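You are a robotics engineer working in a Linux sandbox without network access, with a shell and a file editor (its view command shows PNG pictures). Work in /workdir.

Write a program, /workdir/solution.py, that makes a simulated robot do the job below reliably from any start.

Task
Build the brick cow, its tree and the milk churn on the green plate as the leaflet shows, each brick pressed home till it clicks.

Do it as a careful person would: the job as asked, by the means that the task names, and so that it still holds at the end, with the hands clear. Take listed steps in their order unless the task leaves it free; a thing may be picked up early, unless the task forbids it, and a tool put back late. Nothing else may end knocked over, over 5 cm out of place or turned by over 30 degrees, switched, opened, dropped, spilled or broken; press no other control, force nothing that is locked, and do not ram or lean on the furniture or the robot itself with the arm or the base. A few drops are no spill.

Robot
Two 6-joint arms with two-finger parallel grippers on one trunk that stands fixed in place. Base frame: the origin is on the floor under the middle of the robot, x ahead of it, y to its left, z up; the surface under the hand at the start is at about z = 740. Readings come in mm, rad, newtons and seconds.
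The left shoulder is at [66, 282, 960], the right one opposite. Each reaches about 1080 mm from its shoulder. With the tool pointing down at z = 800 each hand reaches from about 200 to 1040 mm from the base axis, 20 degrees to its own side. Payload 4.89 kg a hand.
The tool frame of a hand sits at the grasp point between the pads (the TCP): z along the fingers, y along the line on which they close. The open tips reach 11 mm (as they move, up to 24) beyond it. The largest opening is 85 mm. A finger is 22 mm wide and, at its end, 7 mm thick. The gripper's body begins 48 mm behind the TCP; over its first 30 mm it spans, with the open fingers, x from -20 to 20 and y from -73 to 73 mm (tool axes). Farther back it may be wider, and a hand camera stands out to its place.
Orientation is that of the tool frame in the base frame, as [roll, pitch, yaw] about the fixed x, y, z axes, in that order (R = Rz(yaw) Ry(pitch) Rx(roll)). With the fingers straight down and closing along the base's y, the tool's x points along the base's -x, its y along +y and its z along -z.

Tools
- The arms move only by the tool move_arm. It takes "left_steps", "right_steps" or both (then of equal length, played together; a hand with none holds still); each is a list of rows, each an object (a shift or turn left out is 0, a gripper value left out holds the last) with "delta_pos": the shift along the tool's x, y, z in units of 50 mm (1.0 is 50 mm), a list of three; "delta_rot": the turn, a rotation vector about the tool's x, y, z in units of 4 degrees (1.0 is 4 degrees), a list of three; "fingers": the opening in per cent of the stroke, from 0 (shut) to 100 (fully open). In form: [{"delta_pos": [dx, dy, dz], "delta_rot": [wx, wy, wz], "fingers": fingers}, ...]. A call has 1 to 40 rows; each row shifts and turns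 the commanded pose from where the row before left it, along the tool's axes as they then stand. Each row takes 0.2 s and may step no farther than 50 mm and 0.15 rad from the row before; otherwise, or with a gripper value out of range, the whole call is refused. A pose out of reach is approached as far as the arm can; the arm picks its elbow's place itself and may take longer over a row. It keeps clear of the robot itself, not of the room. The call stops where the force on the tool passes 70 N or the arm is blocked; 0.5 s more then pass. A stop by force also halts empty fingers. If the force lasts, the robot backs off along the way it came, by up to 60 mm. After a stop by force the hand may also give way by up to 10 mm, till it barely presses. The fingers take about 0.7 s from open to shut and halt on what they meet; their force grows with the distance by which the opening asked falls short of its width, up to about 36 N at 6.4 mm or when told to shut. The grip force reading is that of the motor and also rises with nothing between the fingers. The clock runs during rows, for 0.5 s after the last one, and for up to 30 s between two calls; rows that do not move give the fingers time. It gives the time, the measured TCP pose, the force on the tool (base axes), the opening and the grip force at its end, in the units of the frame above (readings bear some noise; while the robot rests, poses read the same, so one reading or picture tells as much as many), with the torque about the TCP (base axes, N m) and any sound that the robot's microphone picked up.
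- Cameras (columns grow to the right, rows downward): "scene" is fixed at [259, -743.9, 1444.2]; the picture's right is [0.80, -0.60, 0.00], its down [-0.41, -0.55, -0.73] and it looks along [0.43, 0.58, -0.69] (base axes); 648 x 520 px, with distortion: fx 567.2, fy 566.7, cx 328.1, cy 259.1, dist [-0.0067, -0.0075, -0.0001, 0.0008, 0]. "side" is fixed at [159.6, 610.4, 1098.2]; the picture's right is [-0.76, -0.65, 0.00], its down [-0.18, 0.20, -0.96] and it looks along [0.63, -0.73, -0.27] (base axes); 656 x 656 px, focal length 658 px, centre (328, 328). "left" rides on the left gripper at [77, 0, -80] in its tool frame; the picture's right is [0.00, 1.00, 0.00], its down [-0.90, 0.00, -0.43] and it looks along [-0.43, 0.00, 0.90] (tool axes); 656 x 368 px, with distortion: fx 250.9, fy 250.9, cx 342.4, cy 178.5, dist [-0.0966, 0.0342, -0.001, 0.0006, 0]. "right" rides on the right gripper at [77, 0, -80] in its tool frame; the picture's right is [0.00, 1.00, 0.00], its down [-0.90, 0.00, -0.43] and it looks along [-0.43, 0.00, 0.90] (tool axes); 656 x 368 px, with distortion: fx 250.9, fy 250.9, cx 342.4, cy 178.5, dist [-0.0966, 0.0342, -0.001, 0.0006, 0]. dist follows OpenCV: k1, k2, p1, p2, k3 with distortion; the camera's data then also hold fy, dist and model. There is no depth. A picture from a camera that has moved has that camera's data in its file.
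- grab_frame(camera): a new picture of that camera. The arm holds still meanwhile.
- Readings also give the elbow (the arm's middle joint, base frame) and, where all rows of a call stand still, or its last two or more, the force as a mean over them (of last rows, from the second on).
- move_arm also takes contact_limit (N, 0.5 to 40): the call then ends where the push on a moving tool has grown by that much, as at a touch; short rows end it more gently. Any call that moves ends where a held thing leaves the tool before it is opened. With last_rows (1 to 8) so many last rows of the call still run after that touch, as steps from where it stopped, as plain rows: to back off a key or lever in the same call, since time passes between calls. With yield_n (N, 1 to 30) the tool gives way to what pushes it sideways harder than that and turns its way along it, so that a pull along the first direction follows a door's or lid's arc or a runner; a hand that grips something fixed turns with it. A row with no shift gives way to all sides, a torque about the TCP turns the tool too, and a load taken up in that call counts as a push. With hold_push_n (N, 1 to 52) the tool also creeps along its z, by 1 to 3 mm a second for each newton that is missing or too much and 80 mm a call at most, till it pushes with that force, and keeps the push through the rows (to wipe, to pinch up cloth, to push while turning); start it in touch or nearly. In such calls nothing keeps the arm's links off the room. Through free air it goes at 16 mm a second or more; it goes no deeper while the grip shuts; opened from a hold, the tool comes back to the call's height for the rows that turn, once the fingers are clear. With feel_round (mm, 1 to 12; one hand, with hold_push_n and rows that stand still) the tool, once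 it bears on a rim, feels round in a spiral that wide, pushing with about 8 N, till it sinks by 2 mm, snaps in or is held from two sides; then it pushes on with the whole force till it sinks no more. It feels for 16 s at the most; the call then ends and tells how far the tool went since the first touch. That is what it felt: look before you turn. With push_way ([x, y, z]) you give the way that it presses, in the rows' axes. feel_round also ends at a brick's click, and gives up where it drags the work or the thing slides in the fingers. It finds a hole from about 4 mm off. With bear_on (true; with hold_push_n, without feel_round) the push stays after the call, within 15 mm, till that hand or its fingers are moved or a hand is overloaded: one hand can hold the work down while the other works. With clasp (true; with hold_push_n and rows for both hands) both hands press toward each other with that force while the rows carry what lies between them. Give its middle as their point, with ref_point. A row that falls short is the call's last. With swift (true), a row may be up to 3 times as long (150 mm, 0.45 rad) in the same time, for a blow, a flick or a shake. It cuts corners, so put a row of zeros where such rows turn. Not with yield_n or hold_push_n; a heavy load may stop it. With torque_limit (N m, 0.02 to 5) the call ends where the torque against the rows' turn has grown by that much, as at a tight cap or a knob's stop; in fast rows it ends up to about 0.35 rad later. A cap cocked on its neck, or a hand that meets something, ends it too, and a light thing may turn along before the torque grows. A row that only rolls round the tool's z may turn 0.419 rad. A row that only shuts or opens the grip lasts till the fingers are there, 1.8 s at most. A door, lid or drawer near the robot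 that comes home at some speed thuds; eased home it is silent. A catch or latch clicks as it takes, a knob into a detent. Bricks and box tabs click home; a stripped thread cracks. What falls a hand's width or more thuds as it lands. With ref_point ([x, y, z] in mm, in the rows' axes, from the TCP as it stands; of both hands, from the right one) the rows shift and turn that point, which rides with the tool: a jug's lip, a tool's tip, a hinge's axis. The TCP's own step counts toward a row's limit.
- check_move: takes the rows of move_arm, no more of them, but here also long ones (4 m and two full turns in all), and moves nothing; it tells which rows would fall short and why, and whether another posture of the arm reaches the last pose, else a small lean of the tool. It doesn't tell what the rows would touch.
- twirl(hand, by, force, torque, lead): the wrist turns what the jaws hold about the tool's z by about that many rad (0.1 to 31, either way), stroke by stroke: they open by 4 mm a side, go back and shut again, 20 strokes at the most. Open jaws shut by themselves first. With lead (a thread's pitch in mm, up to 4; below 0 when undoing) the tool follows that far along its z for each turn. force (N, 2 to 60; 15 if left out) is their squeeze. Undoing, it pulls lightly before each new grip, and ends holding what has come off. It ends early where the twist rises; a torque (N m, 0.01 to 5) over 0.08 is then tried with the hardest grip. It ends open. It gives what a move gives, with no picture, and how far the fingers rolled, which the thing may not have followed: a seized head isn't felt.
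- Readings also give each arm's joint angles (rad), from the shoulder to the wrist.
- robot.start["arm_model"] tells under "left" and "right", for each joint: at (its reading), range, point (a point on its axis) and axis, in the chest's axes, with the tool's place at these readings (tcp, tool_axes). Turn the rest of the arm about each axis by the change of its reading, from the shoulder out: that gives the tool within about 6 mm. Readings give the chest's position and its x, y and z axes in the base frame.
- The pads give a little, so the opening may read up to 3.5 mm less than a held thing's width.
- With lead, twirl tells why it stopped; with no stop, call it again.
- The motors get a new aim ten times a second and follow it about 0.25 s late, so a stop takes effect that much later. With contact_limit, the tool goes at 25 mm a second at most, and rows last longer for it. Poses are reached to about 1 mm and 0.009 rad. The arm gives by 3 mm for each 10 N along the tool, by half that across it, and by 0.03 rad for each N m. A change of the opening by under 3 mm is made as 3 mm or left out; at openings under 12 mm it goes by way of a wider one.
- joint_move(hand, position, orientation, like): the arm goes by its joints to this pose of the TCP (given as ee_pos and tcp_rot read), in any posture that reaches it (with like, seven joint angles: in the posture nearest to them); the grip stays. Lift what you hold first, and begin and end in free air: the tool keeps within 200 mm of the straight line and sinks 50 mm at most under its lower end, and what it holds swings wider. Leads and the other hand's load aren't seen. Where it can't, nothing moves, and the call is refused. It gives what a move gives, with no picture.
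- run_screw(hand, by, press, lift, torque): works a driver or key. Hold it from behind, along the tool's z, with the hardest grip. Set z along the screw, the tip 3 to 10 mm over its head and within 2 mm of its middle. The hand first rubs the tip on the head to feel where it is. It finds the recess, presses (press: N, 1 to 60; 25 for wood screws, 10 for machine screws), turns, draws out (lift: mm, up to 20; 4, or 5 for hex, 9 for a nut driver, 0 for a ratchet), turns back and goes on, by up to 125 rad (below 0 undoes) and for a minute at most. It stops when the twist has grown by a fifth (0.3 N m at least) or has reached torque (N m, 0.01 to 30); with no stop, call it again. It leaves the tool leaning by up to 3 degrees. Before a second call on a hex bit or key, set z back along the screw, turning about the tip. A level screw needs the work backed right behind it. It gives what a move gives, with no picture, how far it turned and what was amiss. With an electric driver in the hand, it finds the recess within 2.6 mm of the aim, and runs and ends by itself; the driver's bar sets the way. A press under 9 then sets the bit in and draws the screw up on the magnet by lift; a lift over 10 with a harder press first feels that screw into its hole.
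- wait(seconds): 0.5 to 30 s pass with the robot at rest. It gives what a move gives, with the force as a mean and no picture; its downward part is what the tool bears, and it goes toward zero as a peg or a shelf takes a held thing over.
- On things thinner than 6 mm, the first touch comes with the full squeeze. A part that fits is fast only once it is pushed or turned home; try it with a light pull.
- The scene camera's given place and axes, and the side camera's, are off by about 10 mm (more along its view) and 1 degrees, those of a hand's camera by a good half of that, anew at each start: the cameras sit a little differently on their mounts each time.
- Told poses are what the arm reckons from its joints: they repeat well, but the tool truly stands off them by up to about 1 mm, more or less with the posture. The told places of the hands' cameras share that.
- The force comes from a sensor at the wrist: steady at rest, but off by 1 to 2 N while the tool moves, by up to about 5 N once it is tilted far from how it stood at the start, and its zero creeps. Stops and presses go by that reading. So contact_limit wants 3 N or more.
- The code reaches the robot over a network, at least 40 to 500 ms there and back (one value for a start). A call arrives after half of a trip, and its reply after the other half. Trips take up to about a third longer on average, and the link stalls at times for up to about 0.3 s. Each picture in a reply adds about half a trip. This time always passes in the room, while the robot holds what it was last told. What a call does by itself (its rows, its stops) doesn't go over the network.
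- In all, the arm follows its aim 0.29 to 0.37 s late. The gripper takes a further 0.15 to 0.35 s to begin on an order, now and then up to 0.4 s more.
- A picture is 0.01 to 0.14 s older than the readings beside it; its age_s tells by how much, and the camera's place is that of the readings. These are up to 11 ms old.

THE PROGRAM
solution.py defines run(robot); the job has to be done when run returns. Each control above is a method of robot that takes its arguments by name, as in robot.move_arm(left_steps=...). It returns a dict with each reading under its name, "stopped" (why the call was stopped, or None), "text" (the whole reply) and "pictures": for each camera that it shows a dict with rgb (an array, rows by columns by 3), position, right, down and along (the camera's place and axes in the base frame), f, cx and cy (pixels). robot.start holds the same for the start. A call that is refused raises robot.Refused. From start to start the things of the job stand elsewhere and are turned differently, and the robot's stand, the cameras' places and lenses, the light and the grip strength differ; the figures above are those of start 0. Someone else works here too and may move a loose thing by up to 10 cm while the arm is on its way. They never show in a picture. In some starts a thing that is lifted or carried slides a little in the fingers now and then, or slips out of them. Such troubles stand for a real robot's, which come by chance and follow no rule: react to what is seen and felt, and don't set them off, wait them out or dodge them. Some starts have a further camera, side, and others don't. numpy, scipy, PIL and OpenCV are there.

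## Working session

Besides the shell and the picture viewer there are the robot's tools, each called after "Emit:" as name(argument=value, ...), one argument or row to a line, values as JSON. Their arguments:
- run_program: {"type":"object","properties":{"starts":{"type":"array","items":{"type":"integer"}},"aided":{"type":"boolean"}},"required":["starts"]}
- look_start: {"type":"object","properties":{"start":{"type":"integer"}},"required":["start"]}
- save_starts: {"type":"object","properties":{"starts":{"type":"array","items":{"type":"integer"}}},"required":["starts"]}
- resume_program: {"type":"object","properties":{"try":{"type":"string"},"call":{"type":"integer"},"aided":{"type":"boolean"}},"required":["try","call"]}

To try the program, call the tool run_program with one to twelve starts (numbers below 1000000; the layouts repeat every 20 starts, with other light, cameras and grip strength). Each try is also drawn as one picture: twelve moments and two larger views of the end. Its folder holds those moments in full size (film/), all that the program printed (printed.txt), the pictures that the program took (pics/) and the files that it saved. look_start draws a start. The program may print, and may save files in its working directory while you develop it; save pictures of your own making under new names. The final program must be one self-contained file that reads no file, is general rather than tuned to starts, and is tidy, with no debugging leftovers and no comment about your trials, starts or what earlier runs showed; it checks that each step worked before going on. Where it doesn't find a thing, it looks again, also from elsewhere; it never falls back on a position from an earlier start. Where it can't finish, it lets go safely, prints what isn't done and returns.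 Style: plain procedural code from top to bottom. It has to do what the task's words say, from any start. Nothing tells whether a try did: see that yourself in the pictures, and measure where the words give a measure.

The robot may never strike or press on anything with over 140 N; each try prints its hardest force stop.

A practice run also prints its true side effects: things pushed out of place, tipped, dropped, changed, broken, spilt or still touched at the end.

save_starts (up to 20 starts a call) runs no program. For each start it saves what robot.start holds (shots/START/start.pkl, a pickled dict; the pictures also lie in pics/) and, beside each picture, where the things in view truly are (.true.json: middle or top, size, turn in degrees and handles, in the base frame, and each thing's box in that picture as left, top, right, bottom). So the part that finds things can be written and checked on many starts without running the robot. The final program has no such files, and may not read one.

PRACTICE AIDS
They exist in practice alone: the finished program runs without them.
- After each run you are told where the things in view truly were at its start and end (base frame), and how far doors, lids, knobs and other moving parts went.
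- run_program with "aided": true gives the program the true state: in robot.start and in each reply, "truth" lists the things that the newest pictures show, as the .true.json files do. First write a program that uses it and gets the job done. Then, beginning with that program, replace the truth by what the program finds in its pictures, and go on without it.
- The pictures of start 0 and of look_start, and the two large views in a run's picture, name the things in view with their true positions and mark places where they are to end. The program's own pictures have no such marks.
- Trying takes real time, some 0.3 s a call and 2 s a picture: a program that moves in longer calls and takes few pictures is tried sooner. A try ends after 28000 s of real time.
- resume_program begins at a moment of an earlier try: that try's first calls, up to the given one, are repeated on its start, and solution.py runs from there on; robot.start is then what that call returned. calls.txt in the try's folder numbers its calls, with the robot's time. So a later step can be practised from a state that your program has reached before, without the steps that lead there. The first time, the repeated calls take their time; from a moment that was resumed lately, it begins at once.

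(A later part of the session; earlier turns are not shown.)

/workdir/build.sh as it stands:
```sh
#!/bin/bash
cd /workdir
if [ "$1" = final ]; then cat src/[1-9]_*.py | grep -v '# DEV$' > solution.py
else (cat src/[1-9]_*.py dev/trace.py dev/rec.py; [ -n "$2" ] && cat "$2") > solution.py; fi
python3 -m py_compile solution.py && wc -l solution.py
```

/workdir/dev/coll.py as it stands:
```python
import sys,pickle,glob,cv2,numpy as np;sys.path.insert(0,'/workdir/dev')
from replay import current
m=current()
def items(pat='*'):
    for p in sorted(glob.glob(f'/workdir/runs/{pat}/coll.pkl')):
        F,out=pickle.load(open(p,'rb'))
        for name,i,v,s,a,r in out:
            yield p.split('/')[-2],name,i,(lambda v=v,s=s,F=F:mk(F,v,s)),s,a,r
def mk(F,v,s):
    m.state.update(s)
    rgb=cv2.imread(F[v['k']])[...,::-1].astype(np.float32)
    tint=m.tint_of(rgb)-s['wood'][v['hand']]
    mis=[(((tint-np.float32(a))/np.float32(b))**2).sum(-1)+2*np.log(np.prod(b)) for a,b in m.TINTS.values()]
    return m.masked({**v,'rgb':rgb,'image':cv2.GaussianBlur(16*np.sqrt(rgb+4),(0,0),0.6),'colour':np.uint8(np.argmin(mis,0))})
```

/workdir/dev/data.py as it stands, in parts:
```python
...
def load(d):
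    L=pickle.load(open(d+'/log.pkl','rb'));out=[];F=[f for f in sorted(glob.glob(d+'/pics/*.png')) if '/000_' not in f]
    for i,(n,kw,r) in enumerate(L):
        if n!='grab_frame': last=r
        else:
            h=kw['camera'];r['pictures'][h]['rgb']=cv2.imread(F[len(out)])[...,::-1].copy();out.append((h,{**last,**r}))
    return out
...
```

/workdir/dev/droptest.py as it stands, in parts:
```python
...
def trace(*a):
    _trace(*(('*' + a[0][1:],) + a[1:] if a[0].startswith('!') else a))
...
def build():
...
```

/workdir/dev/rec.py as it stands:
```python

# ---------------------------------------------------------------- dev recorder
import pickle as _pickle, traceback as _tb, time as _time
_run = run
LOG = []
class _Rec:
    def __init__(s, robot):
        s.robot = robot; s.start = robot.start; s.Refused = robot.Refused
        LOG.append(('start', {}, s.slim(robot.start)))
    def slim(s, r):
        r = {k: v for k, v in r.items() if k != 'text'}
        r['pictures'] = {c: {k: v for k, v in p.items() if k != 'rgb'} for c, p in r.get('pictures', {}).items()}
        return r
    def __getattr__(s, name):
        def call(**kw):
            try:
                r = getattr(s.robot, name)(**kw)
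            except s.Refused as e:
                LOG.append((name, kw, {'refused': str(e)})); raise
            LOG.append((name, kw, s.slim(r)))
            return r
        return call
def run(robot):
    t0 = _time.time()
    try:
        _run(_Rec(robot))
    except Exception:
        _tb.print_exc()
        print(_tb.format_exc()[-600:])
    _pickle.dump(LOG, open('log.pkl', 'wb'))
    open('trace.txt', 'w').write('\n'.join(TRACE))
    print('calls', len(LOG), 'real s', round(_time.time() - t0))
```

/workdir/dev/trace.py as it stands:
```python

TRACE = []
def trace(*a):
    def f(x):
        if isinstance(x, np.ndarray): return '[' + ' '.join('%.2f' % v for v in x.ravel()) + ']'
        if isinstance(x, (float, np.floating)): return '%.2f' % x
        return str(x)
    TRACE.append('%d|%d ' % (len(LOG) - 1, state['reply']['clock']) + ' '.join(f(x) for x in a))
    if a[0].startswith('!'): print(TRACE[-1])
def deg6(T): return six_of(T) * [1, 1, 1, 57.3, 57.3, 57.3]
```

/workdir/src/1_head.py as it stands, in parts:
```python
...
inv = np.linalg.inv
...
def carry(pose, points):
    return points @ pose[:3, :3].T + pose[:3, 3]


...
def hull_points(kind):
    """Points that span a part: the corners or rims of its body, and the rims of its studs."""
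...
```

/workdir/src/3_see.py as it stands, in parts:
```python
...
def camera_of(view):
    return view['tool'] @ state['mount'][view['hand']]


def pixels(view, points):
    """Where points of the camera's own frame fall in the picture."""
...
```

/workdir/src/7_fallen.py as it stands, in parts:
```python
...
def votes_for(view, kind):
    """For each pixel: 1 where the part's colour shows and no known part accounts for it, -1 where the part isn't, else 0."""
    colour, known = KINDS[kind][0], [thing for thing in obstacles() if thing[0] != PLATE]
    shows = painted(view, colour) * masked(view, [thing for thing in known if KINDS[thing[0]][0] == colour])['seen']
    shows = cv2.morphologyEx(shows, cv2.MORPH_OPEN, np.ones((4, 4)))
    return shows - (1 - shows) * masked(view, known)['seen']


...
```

Emit:
run_program(
  starts=[2,3,7,8,10,12],
  aided=true,
)

```text
start 2: the program ran to its end; ended at 1104 s after 696 calls; force stops 0; side effects: none; picture: runs/018_start2/film.png
truly, at the start (base frame, mm): green base plate middle [739.0, -240.0, 745.0], turned 5.0 degrees; black two-by-two brick middle [533.0, -205.0, 752.0], turned 116.0 degrees; black two-by-two brick middle [473.0, -107.0, 752.0], turned 135.0 degrees; white two-by-two brick middle [772.0, -89.0, 752.0], turned 75.0 degrees; white two-by-two brick middle [703.0, -8.0, 752.0], turned 46.0 degrees; white two-by-six brick middle [592.0, 134.0, 752.0], turned 64.0 degrees; brown two-by-two brick middle [650.0, 281.0, 752.0], turned -30.0 degrees; white two-by-two brick middle [501.0, 333.0, 752.0], turned -142.0 degrees; brown two-by-three brick middle [488.0, 50.0, 752.0], turned 133.0 degrees; white two-by-four building plate middle [572.0, -90.0, 745.0], turned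 139.0 degrees; red two-by-three brick middle [670.0, -125.0, 752.0], turned 93.0 degrees; white two-by-four brick middle [577.0, -576.0, 752.0], turned 67.0 degrees; brown two-by-four brick middle [775.0, 191.0, 752.0], turned 127.0 degrees; pink two-by-two sloped brick middle [521.0, -280.0, 752.0], turned -26.0 degrees; yellow round brick middle [497.0, -366.0, 752.0], turned 156.0 degrees; yellow round brick middle [748.0, -612.0, 752.0], turned -85.0 degrees
truly, at the end (base frame, mm): green base plate middle [738.0, -238.0, 745.0], turned 4.0 degrees; black two-by-two brick middle [815.0, -200.0, 758.0], turned 94.0 degrees; black two-by-two brick middle [752.0, -205.0, 758.0], turned 94.0 degrees; white two-by-two brick middle [752.0, -205.0, 777.0], turned 94.0 degrees; white two-by-two brick middle [815.0, -200.0, 777.0], turned 4.0 degrees; white two-by-six brick middle [784.0, -202.0, 797.0], turned 4.0 degrees; brown two-by-two brick middle [816.0, -200.0, 816.0], turned 4.0 degrees; white two-by-two brick middle [784.0, -202.0, 816.0], turned 94.0 degrees; brown two-by-three brick middle [744.0, -205.0, 816.0], turned -175.0 degrees; white two-by-four building plate middle [800.0, -201.0, 829.0], turned -176.0 degrees; red two-by-three brick middle [744.0, -205.0, 835.0], turned 4.0 degrees; white two-by-four brick middle [577.0, -576.0, 752.0], turned 67.0 degrees; brown two-by-four brick middle [705.0, -313.0, 759.0], turned 134.0 degrees; pink two-by-two sloped brick middle [776.0, -403.0, 752.0], turned -109.0 degrees; yellow round brick middle [497.0, -366.0, 752.0], turned 156.0 degrees; yellow round brick middle [748.0, -612.0, 752.0], turned -85.0 degrees
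brown 2x4/tilt/12; lime 2x2/cow/47; lime 2x2/cow/12; pink slope/tilt/46; brown 2x4/edge/FAIL
The cow, the tree and the churn are built.
calls 697 real s 591

start 3: the program ran to its end; ended at 1074 s after 687 calls; force stops 0; side effects: none; picture: runs/018_start3/film.png
truly, at the start (base frame, mm): green base plate middle [762.0, -158.0, 745.0], turned -93.0 degrees; black two-by-two brick middle [646.0, -135.0, 752.0], turned -118.0 degrees; black two-by-two brick middle [642.0, -304.0, 752.0], turned 130.0 degrees; white two-by-two brick middle [878.0, -377.0, 752.0], turned 23.0 degrees; white two-by-two brick middle [816.0, 83.0, 752.0], turned -141.0 degrees; white two-by-six brick middle [871.0, 302.0, 752.0], turned -167.0 degrees; brown two-by-two brick middle [892.0, 137.0, 752.0], turned 177.0 degrees; white two-by-two brick middle [922.0, 47.0, 752.0], turned -25.0 degrees; brown two-by-three brick middle [635.0, 47.0, 752.0], turned 73.0 degrees; white two-by-four building plate middle [631.0, 157.0, 745.0], turned -54.0 degrees; red two-by-three brick middle [731.0, 14.0, 752.0], turned -2.0 degrees; white two-by-four brick middle [828.0, -577.0, 752.0], turned 51.0 degrees; brown two-by-four brick middle [734.0, 316.0, 752.0], turned 74.0 degrees; pink two-by-two sloped brick middle [625.0, -230.0, 752.0], turned 80.0 degrees; yellow round brick middle [891.0, -326.0, 752.0], turned -152.0 degrees; yellow round brick middle [731.0, -575.0, 752.0], turned 155.0 degrees
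truly, at the end (base frame, mm): green base plate middle [762.0, -157.0, 745.0], turned -93.0 degrees; black two-by-two brick middle [731.0, -140.0, 758.0], turned -93.0 degrees; black two-by-two brick middle [734.0, -76.0, 758.0], turned 87.0 degrees; white two-by-two brick middle [734.0, -76.0, 777.0], turned -3.0 degrees; white two-by-two brick middle [731.0, -140.0, 777.0], turned -93.0 degrees; white two-by-six brick middle [733.0, -108.0, 797.0], turned 87.0 degrees; brown two-by-two brick middle [735.0, -76.0, 816.0], turned 177.0 degrees; white two-by-two brick middle [733.0, -108.0, 816.0], turned -93.0 degrees; brown two-by-three brick middle [731.0, -148.0, 816.0], turned 87.0 degrees; white two-by-four building plate middle [631.0, 157.0, 745.0], turned -54.0 degrees; red two-by-three brick middle [731.0, -148.0, 835.0], turned -93.0 degrees; white two-by-four brick middle [828.0, -577.0, 752.0], turned 51.0 degrees; brown two-by-four brick middle [734.0, 316.0, 752.0], turned 74.0 degrees; pink two-by-two sloped brick middle [786.0, -142.0, 762.0], turned 53.0 degrees; yellow round brick middle [644.0, -298.0, 752.0], turned 63.0 degrees; yellow round brick middle [631.0, -96.0, 752.0], turned 124.0 degrees
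yellow round/edge/47; yellow round/part/50; yellow round/cow/59; pink slope/plate/FAIL
The cow, the tree and the churn are built.
calls 688 real s 591

start 7: the program ran to its end; ended at 1177 s after 693 calls; force stops 0; side effects: none; picture: runs/018_start7/film.png
truly, at the start (base frame, mm): green base plate middle [665.0, -219.0, 745.0], turned -3.0 degrees; black two-by-two brick middle [463.0, 161.0, 752.0], turned 127.0 degrees; black two-by-two brick middle [488.0, -367.0, 752.0], turned 114.0 degrees; white two-by-two brick middle [507.0, -89.0, 752.0], turned 5.0 degrees; white two-by-two brick middle [661.0, 305.0, 752.0], turned 28.0 degrees; white two-by-six brick middle [530.0, 105.0, 752.0], turned 72.0 degrees; brown two-by-two brick middle [695.0, 7.0, 752.0], turned -15.0 degrees; white two-by-two brick middle [632.0, -4.0, 752.0], turned 49.0 degrees; brown two-by-three brick middle [498.0, 231.0, 752.0], turned 114.0 degrees; white two-by-four building plate middle [737.0, 208.0, 745.0], turned 19.0 degrees; red two-by-three brick middle [567.0, -44.0, 752.0], turned 99.0 degrees; white two-by-four brick middle [594.0, -391.0, 752.0], turned -102.0 degrees; brown two-by-four brick middle [577.0, 331.0, 752.0], turned 110.0 degrees; pink two-by-two sloped brick middle [572.0, -495.0, 752.0], turned 127.0 degrees; yellow round brick middle [478.0, -476.0, 752.0], turned 147.0 degrees; yellow round brick middle [485.0, -563.0, 752.0], turned -120.0 degrees
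truly, at the end (base frame, mm): green base plate middle [665.0, -222.0, 745.0], turned -3.0 degrees; black two-by-two brick middle [746.0, -194.0, 758.0], turned 87.0 degrees; black two-by-two brick middle [682.0, -191.0, 758.0], turned 87.0 degrees; white two-by-two brick middle [746.0, -194.0, 777.0], turned -3.0 degrees; white two-by-two brick middle [714.0, -192.0, 816.0], turned -3.0 degrees; white two-by-six brick middle [714.0, -192.0, 797.0], turned -3.0 degrees; brown two-by-two brick middle [746.0, -194.0, 816.0], turned -3.0 degrees; white two-by-two brick middle [682.0, -191.0, 777.0], turned -3.0 degrees; brown two-by-three brick middle [674.0, -190.0, 816.0], turned -3.0 degrees; white two-by-four building plate middle [730.0, -193.0, 829.0], turned -3.0 degrees; red two-by-three brick middle [675.0, -190.0, 835.0], turned -3.0 degrees; white two-by-four brick middle [667.0, -190.0, 854.0], turned 177.0 degrees; brown two-by-four brick middle [683.0, -190.0, 873.0], turned 87.0 degrees; pink two-by-two sloped brick middle [572.0, -495.0, 752.0], turned 127.0 degrees; yellow round brick middle [478.0, -476.0, 752.0], turned 147.0 degrees; yellow round brick middle [485.0, -563.0, 752.0], turned -120.0 degrees
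grey round/edge/47; grey round/tilt/110; grey round/cow/FAIL
The cow, the tree and the churn are built.
calls 694 real s 596

start 8: the program ran to its end; ended at 1165 s after 830 calls; force stops 0; side effects: none; picture: runs/018_start8/film.png
truly, at the start (base frame, mm): green base plate middle [708.0, -101.0, 745.0], turned -89.0 degrees; black two-by-two brick middle [590.0, -64.0, 752.0], turned -22.0 degrees; black two-by-two brick middle [713.0, -523.0, 752.0], turned -150.0 degrees; white two-by-two brick middle [819.0, -261.0, 752.0], turned -73.0 degrees; white two-by-two brick middle [901.0, 234.0, 752.0], turned 46.0 degrees; white two-by-six brick middle [840.0, -131.0, 752.0], turned -116.0 degrees; brown two-by-two brick middle [834.0, 16.0, 752.0], turned -17.0 degrees; white two-by-two brick middle [696.0, 253.0, 752.0], turned -92.0 degrees; brown two-by-three brick middle [613.0, 328.0, 752.0], turned -170.0 degrees; white two-by-four building plate middle [853.0, 95.0, 745.0], turned 103.0 degrees; red two-by-three brick middle [697.0, 82.0, 752.0], turned 6.0 degrees; white two-by-four brick middle [615.0, -462.0, 752.0], turned 29.0 degrees; brown two-by-four brick middle [628.0, 153.0, 752.0], turned -81.0 degrees; pink two-by-two sloped brick middle [844.0, -386.0, 752.0], turned 28.0 degrees; yellow round brick middle [727.0, -262.0, 752.0], turned -174.0 degrees; yellow round brick middle [814.0, -207.0, 752.0], turned 150.0 degrees
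truly, at the end (base frame, mm): green base plate middle [707.0, -100.0, 745.0], turned -88.0 degrees; black two-by-two brick middle [675.0, -85.0, 758.0], turned 2.0 degrees; black two-by-two brick middle [673.0, -21.0, 758.0], turned -88.0 degrees; white two-by-two brick middle [673.0, -21.0, 777.0], turned -88.0 degrees; white two-by-two brick middle [674.0, -53.0, 816.0], turned 2.0 degrees; white two-by-six brick middle [674.0, -53.0, 797.0], turned -88.0 degrees; brown two-by-two brick middle [673.0, -21.0, 816.0], turned 2.0 degrees; white two-by-two brick middle [675.0, -85.0, 777.0], turned -88.0 degrees; brown two-by-three brick middle [675.0, -93.0, 816.0], turned 92.0 degrees; white two-by-four building plate middle [853.0, 95.0, 745.0], turned 103.0 degrees; red two-by-three brick middle [697.0, 82.0, 752.0], turned 6.0 degrees; white two-by-four brick middle [800.0, -291.0, 752.0], turned 35.0 degrees; brown two-by-four brick middle [603.0, 200.0, 752.0], turned -84.0 degrees; pink two-by-two sloped brick middle [860.0, -30.0, 752.0], turned 71.0 degrees; yellow round brick middle [871.0, -204.0, 752.0], turned -178.0 degrees; yellow round brick middle [618.0, 75.0, 752.0], turned 150.0 degrees
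white 2x4/edge/110; grey round/part/12; brown round/tilt/144; pink slope/cow/46; yellow round/tilt/82; yellow round/tilt/98
The cow, the tree and the churn are built.
calls 831 real s 650

start 10: the program ran to its end; ended at 629 s after 424 calls; force stops 0; side effects: none; picture: runs/018_start10/film.png
truly, at the start (base frame, mm): green base plate middle [663.0, -253.0, 745.0], turned 97.0 degrees; black two-by-two brick middle [580.0, -87.0, 752.0], turned -60.0 degrees; black two-by-two brick middle [486.0, -287.0, 752.0], turned 171.0 degrees; white two-by-two brick middle [585.0, -543.0, 752.0], turned -138.0 degrees; white two-by-two brick middle [487.0, 153.0, 752.0], turned -136.0 degrees; white two-by-six brick middle [465.0, 41.0, 752.0], turned -9.0 degrees; brown two-by-two brick middle [479.0, -73.0, 752.0], turned 74.0 degrees; white two-by-two brick middle [656.0, -80.0, 752.0], turned 20.0 degrees; brown two-by-three brick middle [590.0, 50.0, 752.0], turned -90.0 degrees; white two-by-four building plate middle [704.0, 203.0, 745.0], turned 127.0 degrees; red two-by-three brick middle [514.0, -164.0, 752.0], turned -174.0 degrees; white two-by-four brick middle [440.0, -547.0, 752.0], turned 80.0 degrees; brown two-by-four brick middle [501.0, 330.0, 752.0], turned -179.0 degrees; pink two-by-two sloped brick middle [567.0, -450.0, 752.0], turned 9.0 degrees; yellow round brick middle [411.0, -294.0, 752.0], turned -4.0 degrees; yellow round brick middle [545.0, -220.0, 752.0], turned 45.0 degrees
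truly, at the end (base frame, mm): green base plate middle [662.0, -252.0, 745.0], turned 98.0 degrees; black two-by-two brick middle [628.0, -240.0, 758.0], turned -82.0 degrees; black two-by-two brick middle [619.0, -177.0, 758.0], turned -172.0 degrees; white two-by-two brick middle [624.0, -209.0, 816.0], turned -172.0 degrees; white two-by-two brick middle [628.0, -240.0, 777.0], turned -172.0 degrees; white two-by-six brick middle [624.0, -209.0, 797.0], turned -82.0 degrees; brown two-by-two brick middle [620.0, -177.0, 816.0], turned 8.0 degrees; white two-by-two brick middle [620.0, -177.0, 777.0], turned 8.0 degrees; brown two-by-three brick middle [630.0, -248.0, 816.0], turned 98.0 degrees; white two-by-four building plate middle [704.0, 203.0, 745.0], turned 127.0 degrees; red two-by-three brick middle [514.0, -164.0, 752.0], turned -174.0 degrees; white two-by-four brick middle [440.0, -547.0, 752.0], turned 80.0 degrees; brown two-by-four brick middle [501.0, 330.0, 752.0], turned -179.0 degrees; pink two-by-two sloped brick middle [652.0, -474.0, 752.0], turned -39.0 degrees; yellow round brick middle [411.0, -294.0, 752.0], turned -4.0 degrees; yellow round brick middle [545.0, -220.0, 752.0], turned 45.0 degrees
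brown round/cow/FAIL
The cow, the tree and the churn are built.
calls 425 real s 354

start 12: the program ran to its end; ended at 1036 s after 695 calls; force stops 0; side effects: none; picture: runs/018_start12/film.png
truly, at the start (base frame, mm): green base plate middle [688.0, -80.0, 745.0], turned -89.0 degrees; black two-by-two brick middle [769.0, 397.0, 752.0], turned 104.0 degrees; black two-by-two brick middle [503.0, -387.0, 752.0], turned -20.0 degrees; white two-by-two brick middle [527.0, -20.0, 752.0], turned -143.0 degrees; white two-by-two brick middle [498.0, 266.0, 752.0], turned -115.0 degrees; white two-by-six brick middle [587.0, 309.0, 752.0], turned -135.0 degrees; brown two-by-two brick middle [565.0, 190.0, 752.0], turned 11.0 degrees; white two-by-two brick middle [751.0, 139.0, 752.0], turned 79.0 degrees; brown two-by-three brick middle [651.0, 172.0, 752.0], turned -46.0 degrees; white two-by-four building plate middle [553.0, 109.0, 745.0], turned 66.0 degrees; red two-by-three brick middle [682.0, 73.0, 752.0], turned -68.0 degrees; white two-by-four brick middle [612.0, -440.0, 752.0], turned 171.0 degrees; brown two-by-four brick middle [502.0, 450.0, 752.0], turned -85.0 degrees; pink two-by-two sloped brick middle [523.0, -309.0, 752.0], turned 172.0 degrees; yellow round brick middle [617.0, -260.0, 752.0], turned 50.0 degrees; yellow round brick middle [661.0, -253.0, 752.0], turned 142.0 degrees
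truly, at the end (base frame, mm): green base plate middle [689.0, -80.0, 745.0], turned -90.0 degrees; black two-by-two brick middle [721.0, -96.0, 758.0], turned 90.0 degrees; black two-by-two brick middle [722.0, -160.0, 758.0], turned 0.0 degrees; white two-by-two brick middle [722.0, -96.0, 777.0], turned -90.0 degrees; white two-by-two brick middle [722.0, -128.0, 816.0], turned -180.0 degrees; white two-by-six brick middle [722.0, -128.0, 797.0], turned 90.0 degrees; brown two-by-two brick middle [722.0, -160.0, 816.0], turned 0.0 degrees; white two-by-two brick middle [722.0, -160.0, 777.0], turned 90.0 degrees; brown two-by-three brick middle [722.0, -88.0, 816.0], turned -90.0 degrees; white two-by-four building plate middle [722.0, -144.0, 829.0], turned -90.0 degrees; red two-by-three brick middle [722.0, -88.0, 835.0], turned -90.0 degrees; white two-by-four brick middle [721.0, -80.0, 854.0], turned -90.0 degrees; brown two-by-four brick middle [502.0, 450.0, 752.0], turned -85.0 degrees; pink two-by-two sloped brick middle [523.0, -309.0, 752.0], turned 172.0 degrees; yellow round brick middle [527.0, -17.0, 752.0], turned 126.0 degrees; yellow round brick middle [661.0, -253.0, 752.0], turned 142.0 degrees
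yellow round/plate/81; brown round/part/75; brown round/tilt/FAIL
The cow, the tree and the churn are built.
calls 696 real s 565
```

```bash
cd /workdir
cat > dev/drops.sh <<'E'
#!/bin/bash
grep -E "\*DROP|\*lying|truth|\*right|\*no |\*RESULT|reached|pinched|\*missed|\*voted|pop" /workdir/runs/$1/trace.txt | sed 's/\.00\b//g; s/two-by-//; s/ brick//; s/|[0-9]* / /' | cut -c1-170
E
chmod +x dev/drops.sh; for s in 2 3; do echo == $s; dev/drops.sh 018_start$s | head -48; done
```

```text
== 2
336 *DROP 0 brown 2x4 tilt [759.85 -70.02 851.64]
350 *RESULT brown 2x4 tilt missing [] calls 12
359 *DROP 1 lime 2x2 cow [743.24 -190.16 889.74]
373 *voted lime 2x2 [635.82 -135.90 743.74] 1.89
385 truth black two [752.0, -205.0, 758.0] yaw 94 tilt 0 time 0.27
385 *lying lime 2x2 [627.82 -131.90 755.74] 6.50 misfit 10.75 centre [629.23 -136.59 756.77] up [-0.97 -0.22 -0.01] x [0.22 -0.97 0.01]
385 *righting left width 31.80 approach [0.69 0.15 -0.71] release [-0.37 -0.60 -0.71] up [-0 -0.01 1] at [630.75 -105.26 739.84]
389 reached [0.50 -0.09 0.36 -0.11 0.21 0.07]
390 pinched 31.70
408 *RESULT lime 2x2 cow missing [] calls 47
417 *DROP 2 lime 2x2 cow [719.15 -222.46 915.89]
431 *RESULT lime 2x2 cow missing [] calls 12
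439 *DROP 3 pink slope tilt [779.65 -390.22 836.27]
453 *voted pink slope [811.82 -291.90 755.74] 4.48
465 truth pink two sloped [805.0, -287.0, 756.0] yaw 70 tilt 142 time 0.89
465 *lying pink slope [807.82 -295.90 763.74] 7.55 misfit 6.48 centre [805.70 -287.44 757.07] up [-0.19 -0.63 -0.75] x [0.28 0.70 -0.66]
465 *righting right width 31.80 approach [0.26 0.66 -0.71] release [-0.24 -0.67 -0.71] up [-0.25 -0.71 0.66] at [776.44 -400.05 751.74]
468 reached [-0.42 -0.28 0.08 0.02 0.02 0.10]
469 pinched 31.70
487 *RESULT pink slope tilt missing [] calls 46
495 *DROP 4 brown 2x4 edge [703.09 -305.05 912.72]
509 *voted brown 2x4 [723.82 -323.90 743.74] 4.36
521 truth brown four [705.0, -313.0, 759.0] yaw 134 tilt 13 time 0.60
521 *lying brown 2x4 [719.82 -323.90 743.74] 8.55 misfit 31.61 centre [705.98 -313.03 758.03] up [0.15 -0.28 0.95] x [-0.67 0.67 0.30]
521 *voted lime 2x2 [627.82 -231.90 743.74] 1.96
533 truth green base plate [738.0, -238.0, 745.0] yaw 4 tilt 0 time 0.74
533 *lying lime 2x2 [627.82 -227.90 751.74] 7.23 misfit 7.08 centre [625.61 -234.33 757.53] up [-0.32 0.07 0.94] x [0.94 -0.09 0.33]
533 *righting right width 31.80 approach [0.33 -0.03 -0.94] release [0 0 -1] up [0 0.04 1] at [559.96 -250.38 740.36]
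536 reached [-0.43 -0.26 -0.47 -0.23 -0.06 0.19]
537 pinched 31.70
555 *voted brown 2x4 [695.82 -299.90 751.74] 5.25
567 truth brown four [705.0, -313.0, 759.0] yaw 134 tilt 13 time 0.58
567 *lying brown 2x4 [719.82 -327.90 743.74] 9.95 misfit 26.72 centre [706 -312.75 758.78] up [0.15 -0.29 0.95] x [-0.66 0.68 0.31]
618 *voted brown 2x4 [715.82 -323.90 747.74] 9.76
631 truth brown four [705.0, -313.0, 759.0] yaw 134 tilt 13 time 0.94
631 *lying brown 2x4 [715.82 -323.90 743.74] 8.03 misfit 28.24 centre [705.40 -312.89 759] up [0.12 -0.27 0.95] x [-0.66 0.70 0.28]
682 *voted brown 2x4 [695.82 -303.90 751.74] 9.16
695 truth brown four [705.0, -313.0, 759.0] yaw 134 tilt 13 time 0.63
695 *lying brown 2x4 [719.82 -327.90 743.74] 7.80 misfit 20.59 centre [705.14 -312.46 759.39] up [0.13 -0.25 0.96] x [-0.64 0.72 0.28]
695 *RESULT brown 2x4 edge missing ['brown 2x4'] calls 198
== 3
291 *DROP 0 yellow round edge [698.07 -212.58 899.08]
305 *voted yellow round [687.80 -307.96 743.28] 2.53
317 truth yellow round [687.0, -307.0, 748.0] yaw -23 tilt 90 time 0.46
317 *lying yellow round [687.80 -307.96 747.28] 5.19 misfit 8.36 centre [686.45 -306.94 749.35] up [0.34 0.94 0.02] x [0 -0.02 1]
317 *righting right width 15.80 approach [-0.17 -0.47 -0.87] release [0.24 0.67 -0.71] up [0.08 0.23 0.97] at [644.49 -297.44 741.18]
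321 reached [0.01 -0.32 0.14 0.12 -0.21 0.15]
322 pinched 16
340 *RESULT yellow round edge missing [] calls 47
349 *DROP 1 yellow round part [726.26 208.72 839.55]
364 *voted yellow round [731.80 212.04 771.28] 1.58
376 truth yellow round [729.0, 211.0, 775.0] yaw 120 tilt 0 time 0.24
376 *lying yellow round [731.80 212.04 771.28] 4.09 misfit 12.70 centre [730 212.39 775.45] up [-0.06 0.02 1] x [0.98 -0.17 0.06]
376 *righting left width 15.80 approach [0.06 -0.02 -1] release [0 0 -1] up [-0 -0 1] at [740 210 739.28]
379 reached [-0.46 0.39 0.01 0.15 0.01 0.17]
380 pinched 15.70
401 *RESULT yellow round part missing [] calls 50
410 *DROP 2 yellow round cow [722.89 -116.90 893.46]
424 *voted yellow round [727.80 -99.96 835.28] 1.88
436 truth yellow round [727.0, -99.0, 835.0] yaw -173 tilt 90 time 0.55
436 *lying yellow round [727.80 -99.96 835.28] 5.86 misfit 0.36 centre [726.82 -98.74 836.11] up [-0.13 0.99 -0.05] x [-0.01 0.05 1]
436 *righting right width 15.80 approach [0.09 -0.70 -0.71] release [0.44 0.56 -0.71] up [0.03 0.04 1] at [630.25 -96.97 739.69]
439 reached [-0.55 -0.58 0.33 0.15 -0.08 -0.06]
440 pinched 15.70
458 *voted grey round [735.80 224.04 751.28] 3.31
471 truth brown four [734.0, 316.0, 752.0] yaw 74 tilt 0 time 0.41
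471 *lying grey round [731.80 216.04 759.28] 7.44 misfit 15.45 centre [733.65 215.60 750.26] up [-0.01 0.04 1] x [0.82 0.57 -0.01]
471 *RESULT yellow round cow missing [] calls 59
480 *DROP 3 pink slope plate [786.69 -142.41 899.59]
494 *voted pink slope [791.80 -143.96 755.28] 2.72
506 truth pink two sloped [786.0, -142.0, 762.0] yaw 53 tilt 0 time 0.63
506 *lying pink slope [787.80 -143.96 759.28] 7.15 misfit 11.60 centre [785.85 -141.05 763.33] up [0 0.04 1] x [0.61 0.79 -0.03]
506 *no righting plan
518 *voted pink slope [791.80 -147.96 751.28] 2.75
530 truth pink two sloped [786.0, -142.0, 762.0] yaw 53 tilt 0 time 0.63
530 *lying pink slope [787.80 -143.96 759.28] 7.21 misfit 11.66 centre [785.86 -141.21 763.25] up [-0.01 0.01 1] x [0.61 0.79 -0]
530 *no righting plan
542 *voted pink slope [791.80 -147.96 751.28] 2.74
554 truth pink two sloped [786.0, -142.0, 762.0] yaw 53 tilt 0 time 0.78
554 *lying pink slope [787.80 -143.96 759.28] 7.17 misfit 11.50 centre [785.98 -140.87 763.27] up [0 0.04 1] x [0.62 0.79 -0.03]
554 *no righting plan
566 *voted pink slope [791.80 -147.96 751.28] 2.74
578 truth pink two sloped [786.0, -142.0, 762.0] yaw 53 tilt 0 time 0.61
578 *lying pink slope [787.80 -143.96 759.28] 7.18 misfit 11.89 centre [785.83 -141.23 763.08] up [-0.01 0.02 1] x [0.62 0.79 -0.01]
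578 *no righting plan
590 *voted pink slope [791.80 -143.96 755.28] 2.73
602 truth pink two sloped [786.0, -142.0, 762.0] yaw 53 tilt 0 time 0.71
602 *lying pink slope [787.80 -143.96 759.28] 7.12 misfit 11.45 centre [785.88 -141.01 763.15] up [-0.01 0.04 1] x [0.61 0.79 -0.02]
602 *no righting plan
```

```bash
cd /workdir && for s in 7 8; do echo == $s; dev/drops.sh 018_start$s | grep -v "reached\|voted" | sed 's/ x \[.*//; s/ time.*//; s/lying \([a-z]* [a-z0-9]*\) \[[^]]*\]/lying \1/; s/ at \[.*//' | head -60; done
```

```text
== 7
361 *DROP 0 grey round edge [744.12 -293.63 957.98]
387 truth pink two sloped [572.0, -495.0, 752.0] yaw 127 tilt 0
387 *lying grey round 7.57 misfit 14.32 centre [759.72 -569.54 755.26] up [-0.72 0.69 0.02]
387 *righting right width 31.80 approach [0.51 -0.49 -0.71] release [-0 0.71 -0.71] up [0 -0.02 1]
392 pinched 31.50
410 *RESULT grey round edge missing [] calls 47
418 *DROP 1 grey round tilt [779.93 -70.06 948.13]
444 truth brown two [746.0, -194.0, 816.0] yaw -3 tilt 0
444 *lying grey round 5.98 misfit 123.70 centre [529.43 163.51 756.89] up [-0.25 -0 -0.97]
507 truth black two [682.0, -191.0, 758.0] yaw 87 tilt 0
507 *lying grey round 6.64 misfit 13.73 centre [619.29 -111.70 755.81] up [0.77 -0.63 0.10]
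507 *righting right width 31.80 approach [-0.51 -0.18 -0.84] release [0.52 -0.48 -0.71] up [0.29 -0.27 0.92]
512 pinched 31.20
530 *RESULT grey round tilt missing [] calls 110
538 *DROP 2 grey round cow [650.79 -162.20 963.95]
564 truth white two [746.0, -194.0, 777.0] yaw -3 tilt 0
564 *lying grey round 2.74 misfit 130.78 centre [734.31 -7.06 767.08] up [-0.43 0.90 0.06]
628 truth brown two [746.0, -194.0, 816.0] yaw -3 tilt 0
628 *lying grey round 4.36 misfit 124.65 centre [582.42 136.61 762.55] up [-0.01 -1 0.04]
692 truth brown two [746.0, -194.0, 816.0] yaw -3 tilt 0
692 *lying grey round 4.41 misfit 130.19 centre [633.94 5.62 765.53] up [-0.29 0.96 -0.03]
692 *RESULT grey round cow missing ['grey round'] calls 152
== 8
176 *missed right [1.29 -3.71 2.21 0 0 0.01] [857.51 -96.54 813.91] [-0.30 -0.60 0]
267 *DROP 0 white 2x4 edge [642.62 -171.24 877.26]
293 truth white four [639.0, -173.0, 759.0] yaw 36 tilt 13
293 *lying white 2x4 8.64 misfit 13.14 centre [638.93 -172.54 760.06] up [-0.12 -0.13 0.99]
293 *righting right width 63.80 approach [0.14 0.10 -0.99] release [-0 0 -1] up [0.02 -0.03 1]
298 pinched 64.40
328 truth pink two sloped [844.0, -386.0, 752.0] yaw 28 tilt 0
328 *lying grey round 3.20 misfit 153.66 centre [972.80 -310.13 767.23] up [0.80 -0.60 -0.02]
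379 *RESULT white 2x4 edge missing [] calls 110
388 *DROP 1 grey round part [804.39 -220.77 849.41]
402 *RESULT grey round part missing [] calls 12
410 *DROP 2 brown round tilt [855.79 -109.79 878.27]
436 truth yellow round [826.0, -179.0, 752.0] yaw 159 tilt 0
436 *lying brown round 8.83 misfit 11.97 centre [973.97 -111.58 750.13] up [0.20 0.02 -0.98]
436 *righting right width 31.80 approach [0.42 0.58 -0.70] release [0.25 -0.66 -0.71] up [0.35 -0.93 -0.10]
440 pinched 33.20
470 truth yellow round [826.0, -179.0, 752.0] yaw 159 tilt 0
470 *lying brown round 6.56 misfit 21.41 centre [865.57 -126.29 754.68] up [0.18 -0.98 -0]
534 truth yellow round [826.0, -179.0, 752.0] yaw 159 tilt 0
534 *lying brown round 7.29 misfit 14.30 centre [865.52 -125.91 755.24] up [0.13 -0.99 0.05]
534 *righting right width 31.80 approach [-0.09 0.70 -0.71] release [0.57 -0.42 -0.71] up [-0.04 0.03 1]
538 pinched 31.80
556 *RESULT brown round tilt missing [] calls 144
564 *DROP 3 pink slope cow [673.13 -92.26 905.78]
590 truth brown three [675.0, -93.0, 816.0] yaw 92 tilt 0
590 *lying pink slope 8.51 misfit 1.35 centre [673.28 -92.39 839.28] up [-0.01 -0.08 1]
590 *righting right width 31.80 approach [-0.02 0.01 -1] release [0 0 -1] up [-0.03 -0.08 1]
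594 pinched 31.50
612 *RESULT pink slope cow missing [] calls 46
636 *DROP 5 yellow round tilt [775.58 68.84 887.69]
662 truth yellow round [704.0, 51.0, 748.0] yaw 104 tilt 90
662 *lying yellow round 5.64 misfit 4.86 centre [703.67 51.21 749.08] up [0.96 0.26 0]
662 *righting right width 23.70 approach [-0.06 0.25 -0.97] release [-0.07 0.25 -0.97] up [0.96 0.26 -0]
667 pinched 19.20
697 truth yellow round [621.0, 78.0, 748.0] yaw 105 tilt 90
697 *lying yellow round 5.55 misfit 6.68 centre [620.53 77.72 748.89] up [0.96 0.29 0.03]
697 *righting left width 15.80 approach [-0.68 -0.20 -0.71] release [0.68 0.20 -0.71] up [-0.03 -0.01 1]
702 pinched 15.70
720 *RESULT yellow round tilt missing [] calls 82
729 *DROP 6 yellow round tilt [860.15 -189.76 828.79]
806 truth yellow round [789.0, -94.0, 748.0] yaw -143 tilt 90
806 *lying yellow round 5.45 misfit 7.41 centre [789.06 -93.12 748.55] up [0.59 -0.80 -0.02]
806 *righting right width 15.80 approach [-0.42 0.57 -0.71] release [0.42 -0.57 -0.71] up [0.01 -0.02 1]
811 pinched 15.70
829 *RESULT yellow round tilt missing [] calls 98
```

```bash
cd /workdir && for s in 10 12; do echo == $s; dev/drops.sh 018_start$s | grep -v "reached" | sed 's/ x \[.*//; s/ time.*//; s/lying \([a-z]* [a-z0-9]*\) \[[^]]*\]/lying \1/; s/ at \[.*//' | head -52; done
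```

```text
== 10
269 *DROP 1 brown round cow [633.23 -232.56 892.90]
283 *voted brown round [713.52 -254.11 763.81] 4.33
295 truth green base plate [662.0, -252.0, 745.0] yaw 98 tilt 0
295 *lying brown round 8.26 misfit 19.54 centre [709.20 -254.80 760.13] up [-0.16 0.01 0.99]
346 *voted brown round [709.52 -258.11 759.81] 7.76
359 truth green base plate [662.0, -252.0, 745.0] yaw 98 tilt 0
359 *lying brown round 6.98 misfit 19.30 centre [708.60 -255.84 761.21] up [-0.15 0.42 0.89]
410 *voted brown round [709.52 -254.11 763.81] 7.16
423 truth green base plate [662.0, -252.0, 745.0] yaw 98 tilt 0
423 *lying brown round 6.45 misfit 23.45 centre [708.96 -256.46 760.39] up [-0.15 0.54 0.83]
423 *RESULT brown round cow missing ['brown round'] calls 152
== 12
328 *DROP 0 yellow round plate [666.32 -165.42 942.92]
342 *voted yellow round [662.98 -111.77 755.26] 1.84
354 truth yellow round [662.0, -112.0, 757.0] yaw 54 tilt 73
354 *lying yellow round 4.55 misfit 9.26 centre [662.86 -112.26 757.30] up [0.89 -0.43 0.17]
354 *righting left width 15.80 approach [0.17 0.46 -0.87] release [0.66 -0.25 -0.71] up [0.52 -0.19 0.83]
359 pinched 14.30
376 *voted yellow round [542.98 -15.77 747.26] 1.77
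388 truth yellow round [543.0, -18.0, 748.0] yaw 49 tilt 90
388 *lying yellow round 4.54 misfit 14.04 centre [543.06 -16.29 748.89] up [-0.76 0.64 0.11]
388 *righting right width 15.80 approach [0.54 -0.46 -0.71] release [-0.54 0.46 -0.71] up [0.08 -0.07 0.99]
393 pinched 15.60
411 *RESULT yellow round plate missing [] calls 81
420 *DROP 1 brown round part [534.29 -205.20 864.08]
435 *voted brown round [538.98 -207.77 759.26] 3.49
447 truth pink two sloped [523.0, -309.0, 752.0] yaw 172 tilt 0
447 *lying brown round 7.15 misfit 31.57 centre [536.78 -208.30 757.60] up [-0.11 -0.10 0.99]
447 *voted lime 4x4 plate [570.98 -195.77 743.26] 5.45
459 truth yellow round [661.0, -253.0, 752.0] yaw 142 tilt 0
459 *lying lime 4x4 plate [570.98 -191.77 743.26] 9.34 misfit 12.92 centre [549.99 -206.97 744.29] up [0.02 0.01 1]
459 *voted brown round [538.98 -207.77 759.26] 3.71
471 truth pink two sloped [523.0, -309.0, 752.0] yaw 172 tilt 0
471 *lying brown round 8.67 misfit 0.11 centre [536.16 -208.64 759.89] up [0.11 0.01 0.99]
471 *righting left width 31.80 approach [-0.11 -0.01 -0.99] release [0 -0 -1] up [-0 0 1]
476 pinched 31.90
497 *RESULT brown round part missing [] calls 75
505 *DROP 2 brown round tilt [540.45 -189.49 856.52]
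520 *voted brown round [590.98 -3.77 743.26] 5.14
532 truth yellow round [527.0, -17.0, 752.0] yaw 126 tilt 180
532 *lying brown round 9.74 misfit 14.47 centre [586.90 -4.03 748.92] up [0.12 0.13 -0.98]
532 *righting right width 31.80 approach [-0.10 -0.70 -0.70] release [0.11 0.49 -0.87] up [0.23 0.97 -0.11]
536 pinched 31.90
554 *voted brown round [606.98 112.23 751.26] 3.25
566 truth yellow round [527.0, -17.0, 752.0] yaw 126 tilt 180
566 *lying brown round 7.25 misfit 18.76 centre [600.70 112.84 753.16] up [0.15 0.99 0]
617 *voted brown round [606.98 116.23 759.26] 4.71
629 truth yellow round [527.0, -17.0, 752.0] yaw 126 tilt 180
629 *lying brown round 4.69 misfit 32.20 centre [601.42 112.05 754.06] up [0.13 0.99 0.08]
681 *voted brown round [602.98 116.23 759.26] 5.64
693 truth yellow round [527.0, -17.0, 752.0] yaw 126 tilt 180
693 *lying brown round 5.41 misfit 21.38 centre [601.11 112.65 755.03] up [0.13 0.99 0.09]
693 *RESULT brown round tilt missing ['brown round'] calls 186
```

```bash
cd /workdir && cat > dev/cases.py <<'E'
import sys,pickle,glob,cv2,numpy as np;sys.path.insert(0,'/workdir/dev')
from coll import m,mk
def cases(pat='018*'):
    for p in sorted(glob.glob(f'/workdir/runs/{pat}/cases.pkl')):
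        d=p[:-10];F=[f for f in sorted(glob.glob(d+'/pics/*.png'),key=lambda f:int(f.split('/')[-1].split('_')[0])) if '/000_' not in f]
        for call,kind,mid,vs,s,r,T in pickle.load(open(p,'rb')):
            yield d.split('/')[-1],call,kind,mid,(lambda vs=vs,s=s,F=F:[mk(F,v,s) for v in vs]),s,r,T
def strip(views,kind,mid,pose,n=6,R=42,size=130,raw=False):
    row=[]
    for v in views[:n]:
        loc=m.carry(m.inv(m.camera_of(v)),mid);c=m.pixels(v,loc);r=R*v['focal'][0]/loc[2];z=size/(2*r)
        M=np.array([[z,0,size/2-z*c[0]],[0,z,size/2-z*c[1]]])
        im=np.uint8(np.clip(v['rgb'][...,::-1],0,255));vt=m.votes_for(v,kind)
        a=cv2.warpAffine(im,M,(size,size),flags=cv2.INTER_CUBIC);b=cv2.warpAffine(np.uint8(128+100*vt),M,(size,size),flags=0)
        b=np.dstack([b]*3)
        if pose is not None:
            q=m.pixels(v,m.carry(m.inv(m.camera_of(v))@pose,m.hull_points(kind)))*z+M[:,2]
            cv2.polylines(b,[cv2.convexHull(np.int32(q.round()))],True,(0,0,255),1)
        row+=[a,b]
    row+=[np.zeros((size,size,3),np.uint8)]*(2*n-len(row))
    return np.hstack(row)
if __name__=='__main__':
    rows=[];want=sys.argv[1:]
    for run,call,kind,mid,mkv,s,r,T in cases('*'):
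        if f'{run}:{call}' in want:
            im=strip(mkv(),kind,mid,r[0]);cv2.putText(im,f'{run[9:]}:{call}',(2,12),0,0.45,(255,0,255),1);rows.append(im)
    cv2.imwrite('/tmp/a.png',np.vstack(rows))
E
python3 dev/cases.py 018_start10:295 018_start12:388 018_start12:447 018_start12:566 018_start2:521 018_start7:444 018_start7:564 018_start7:692 018_start8:328
```

```text
(no output)
```

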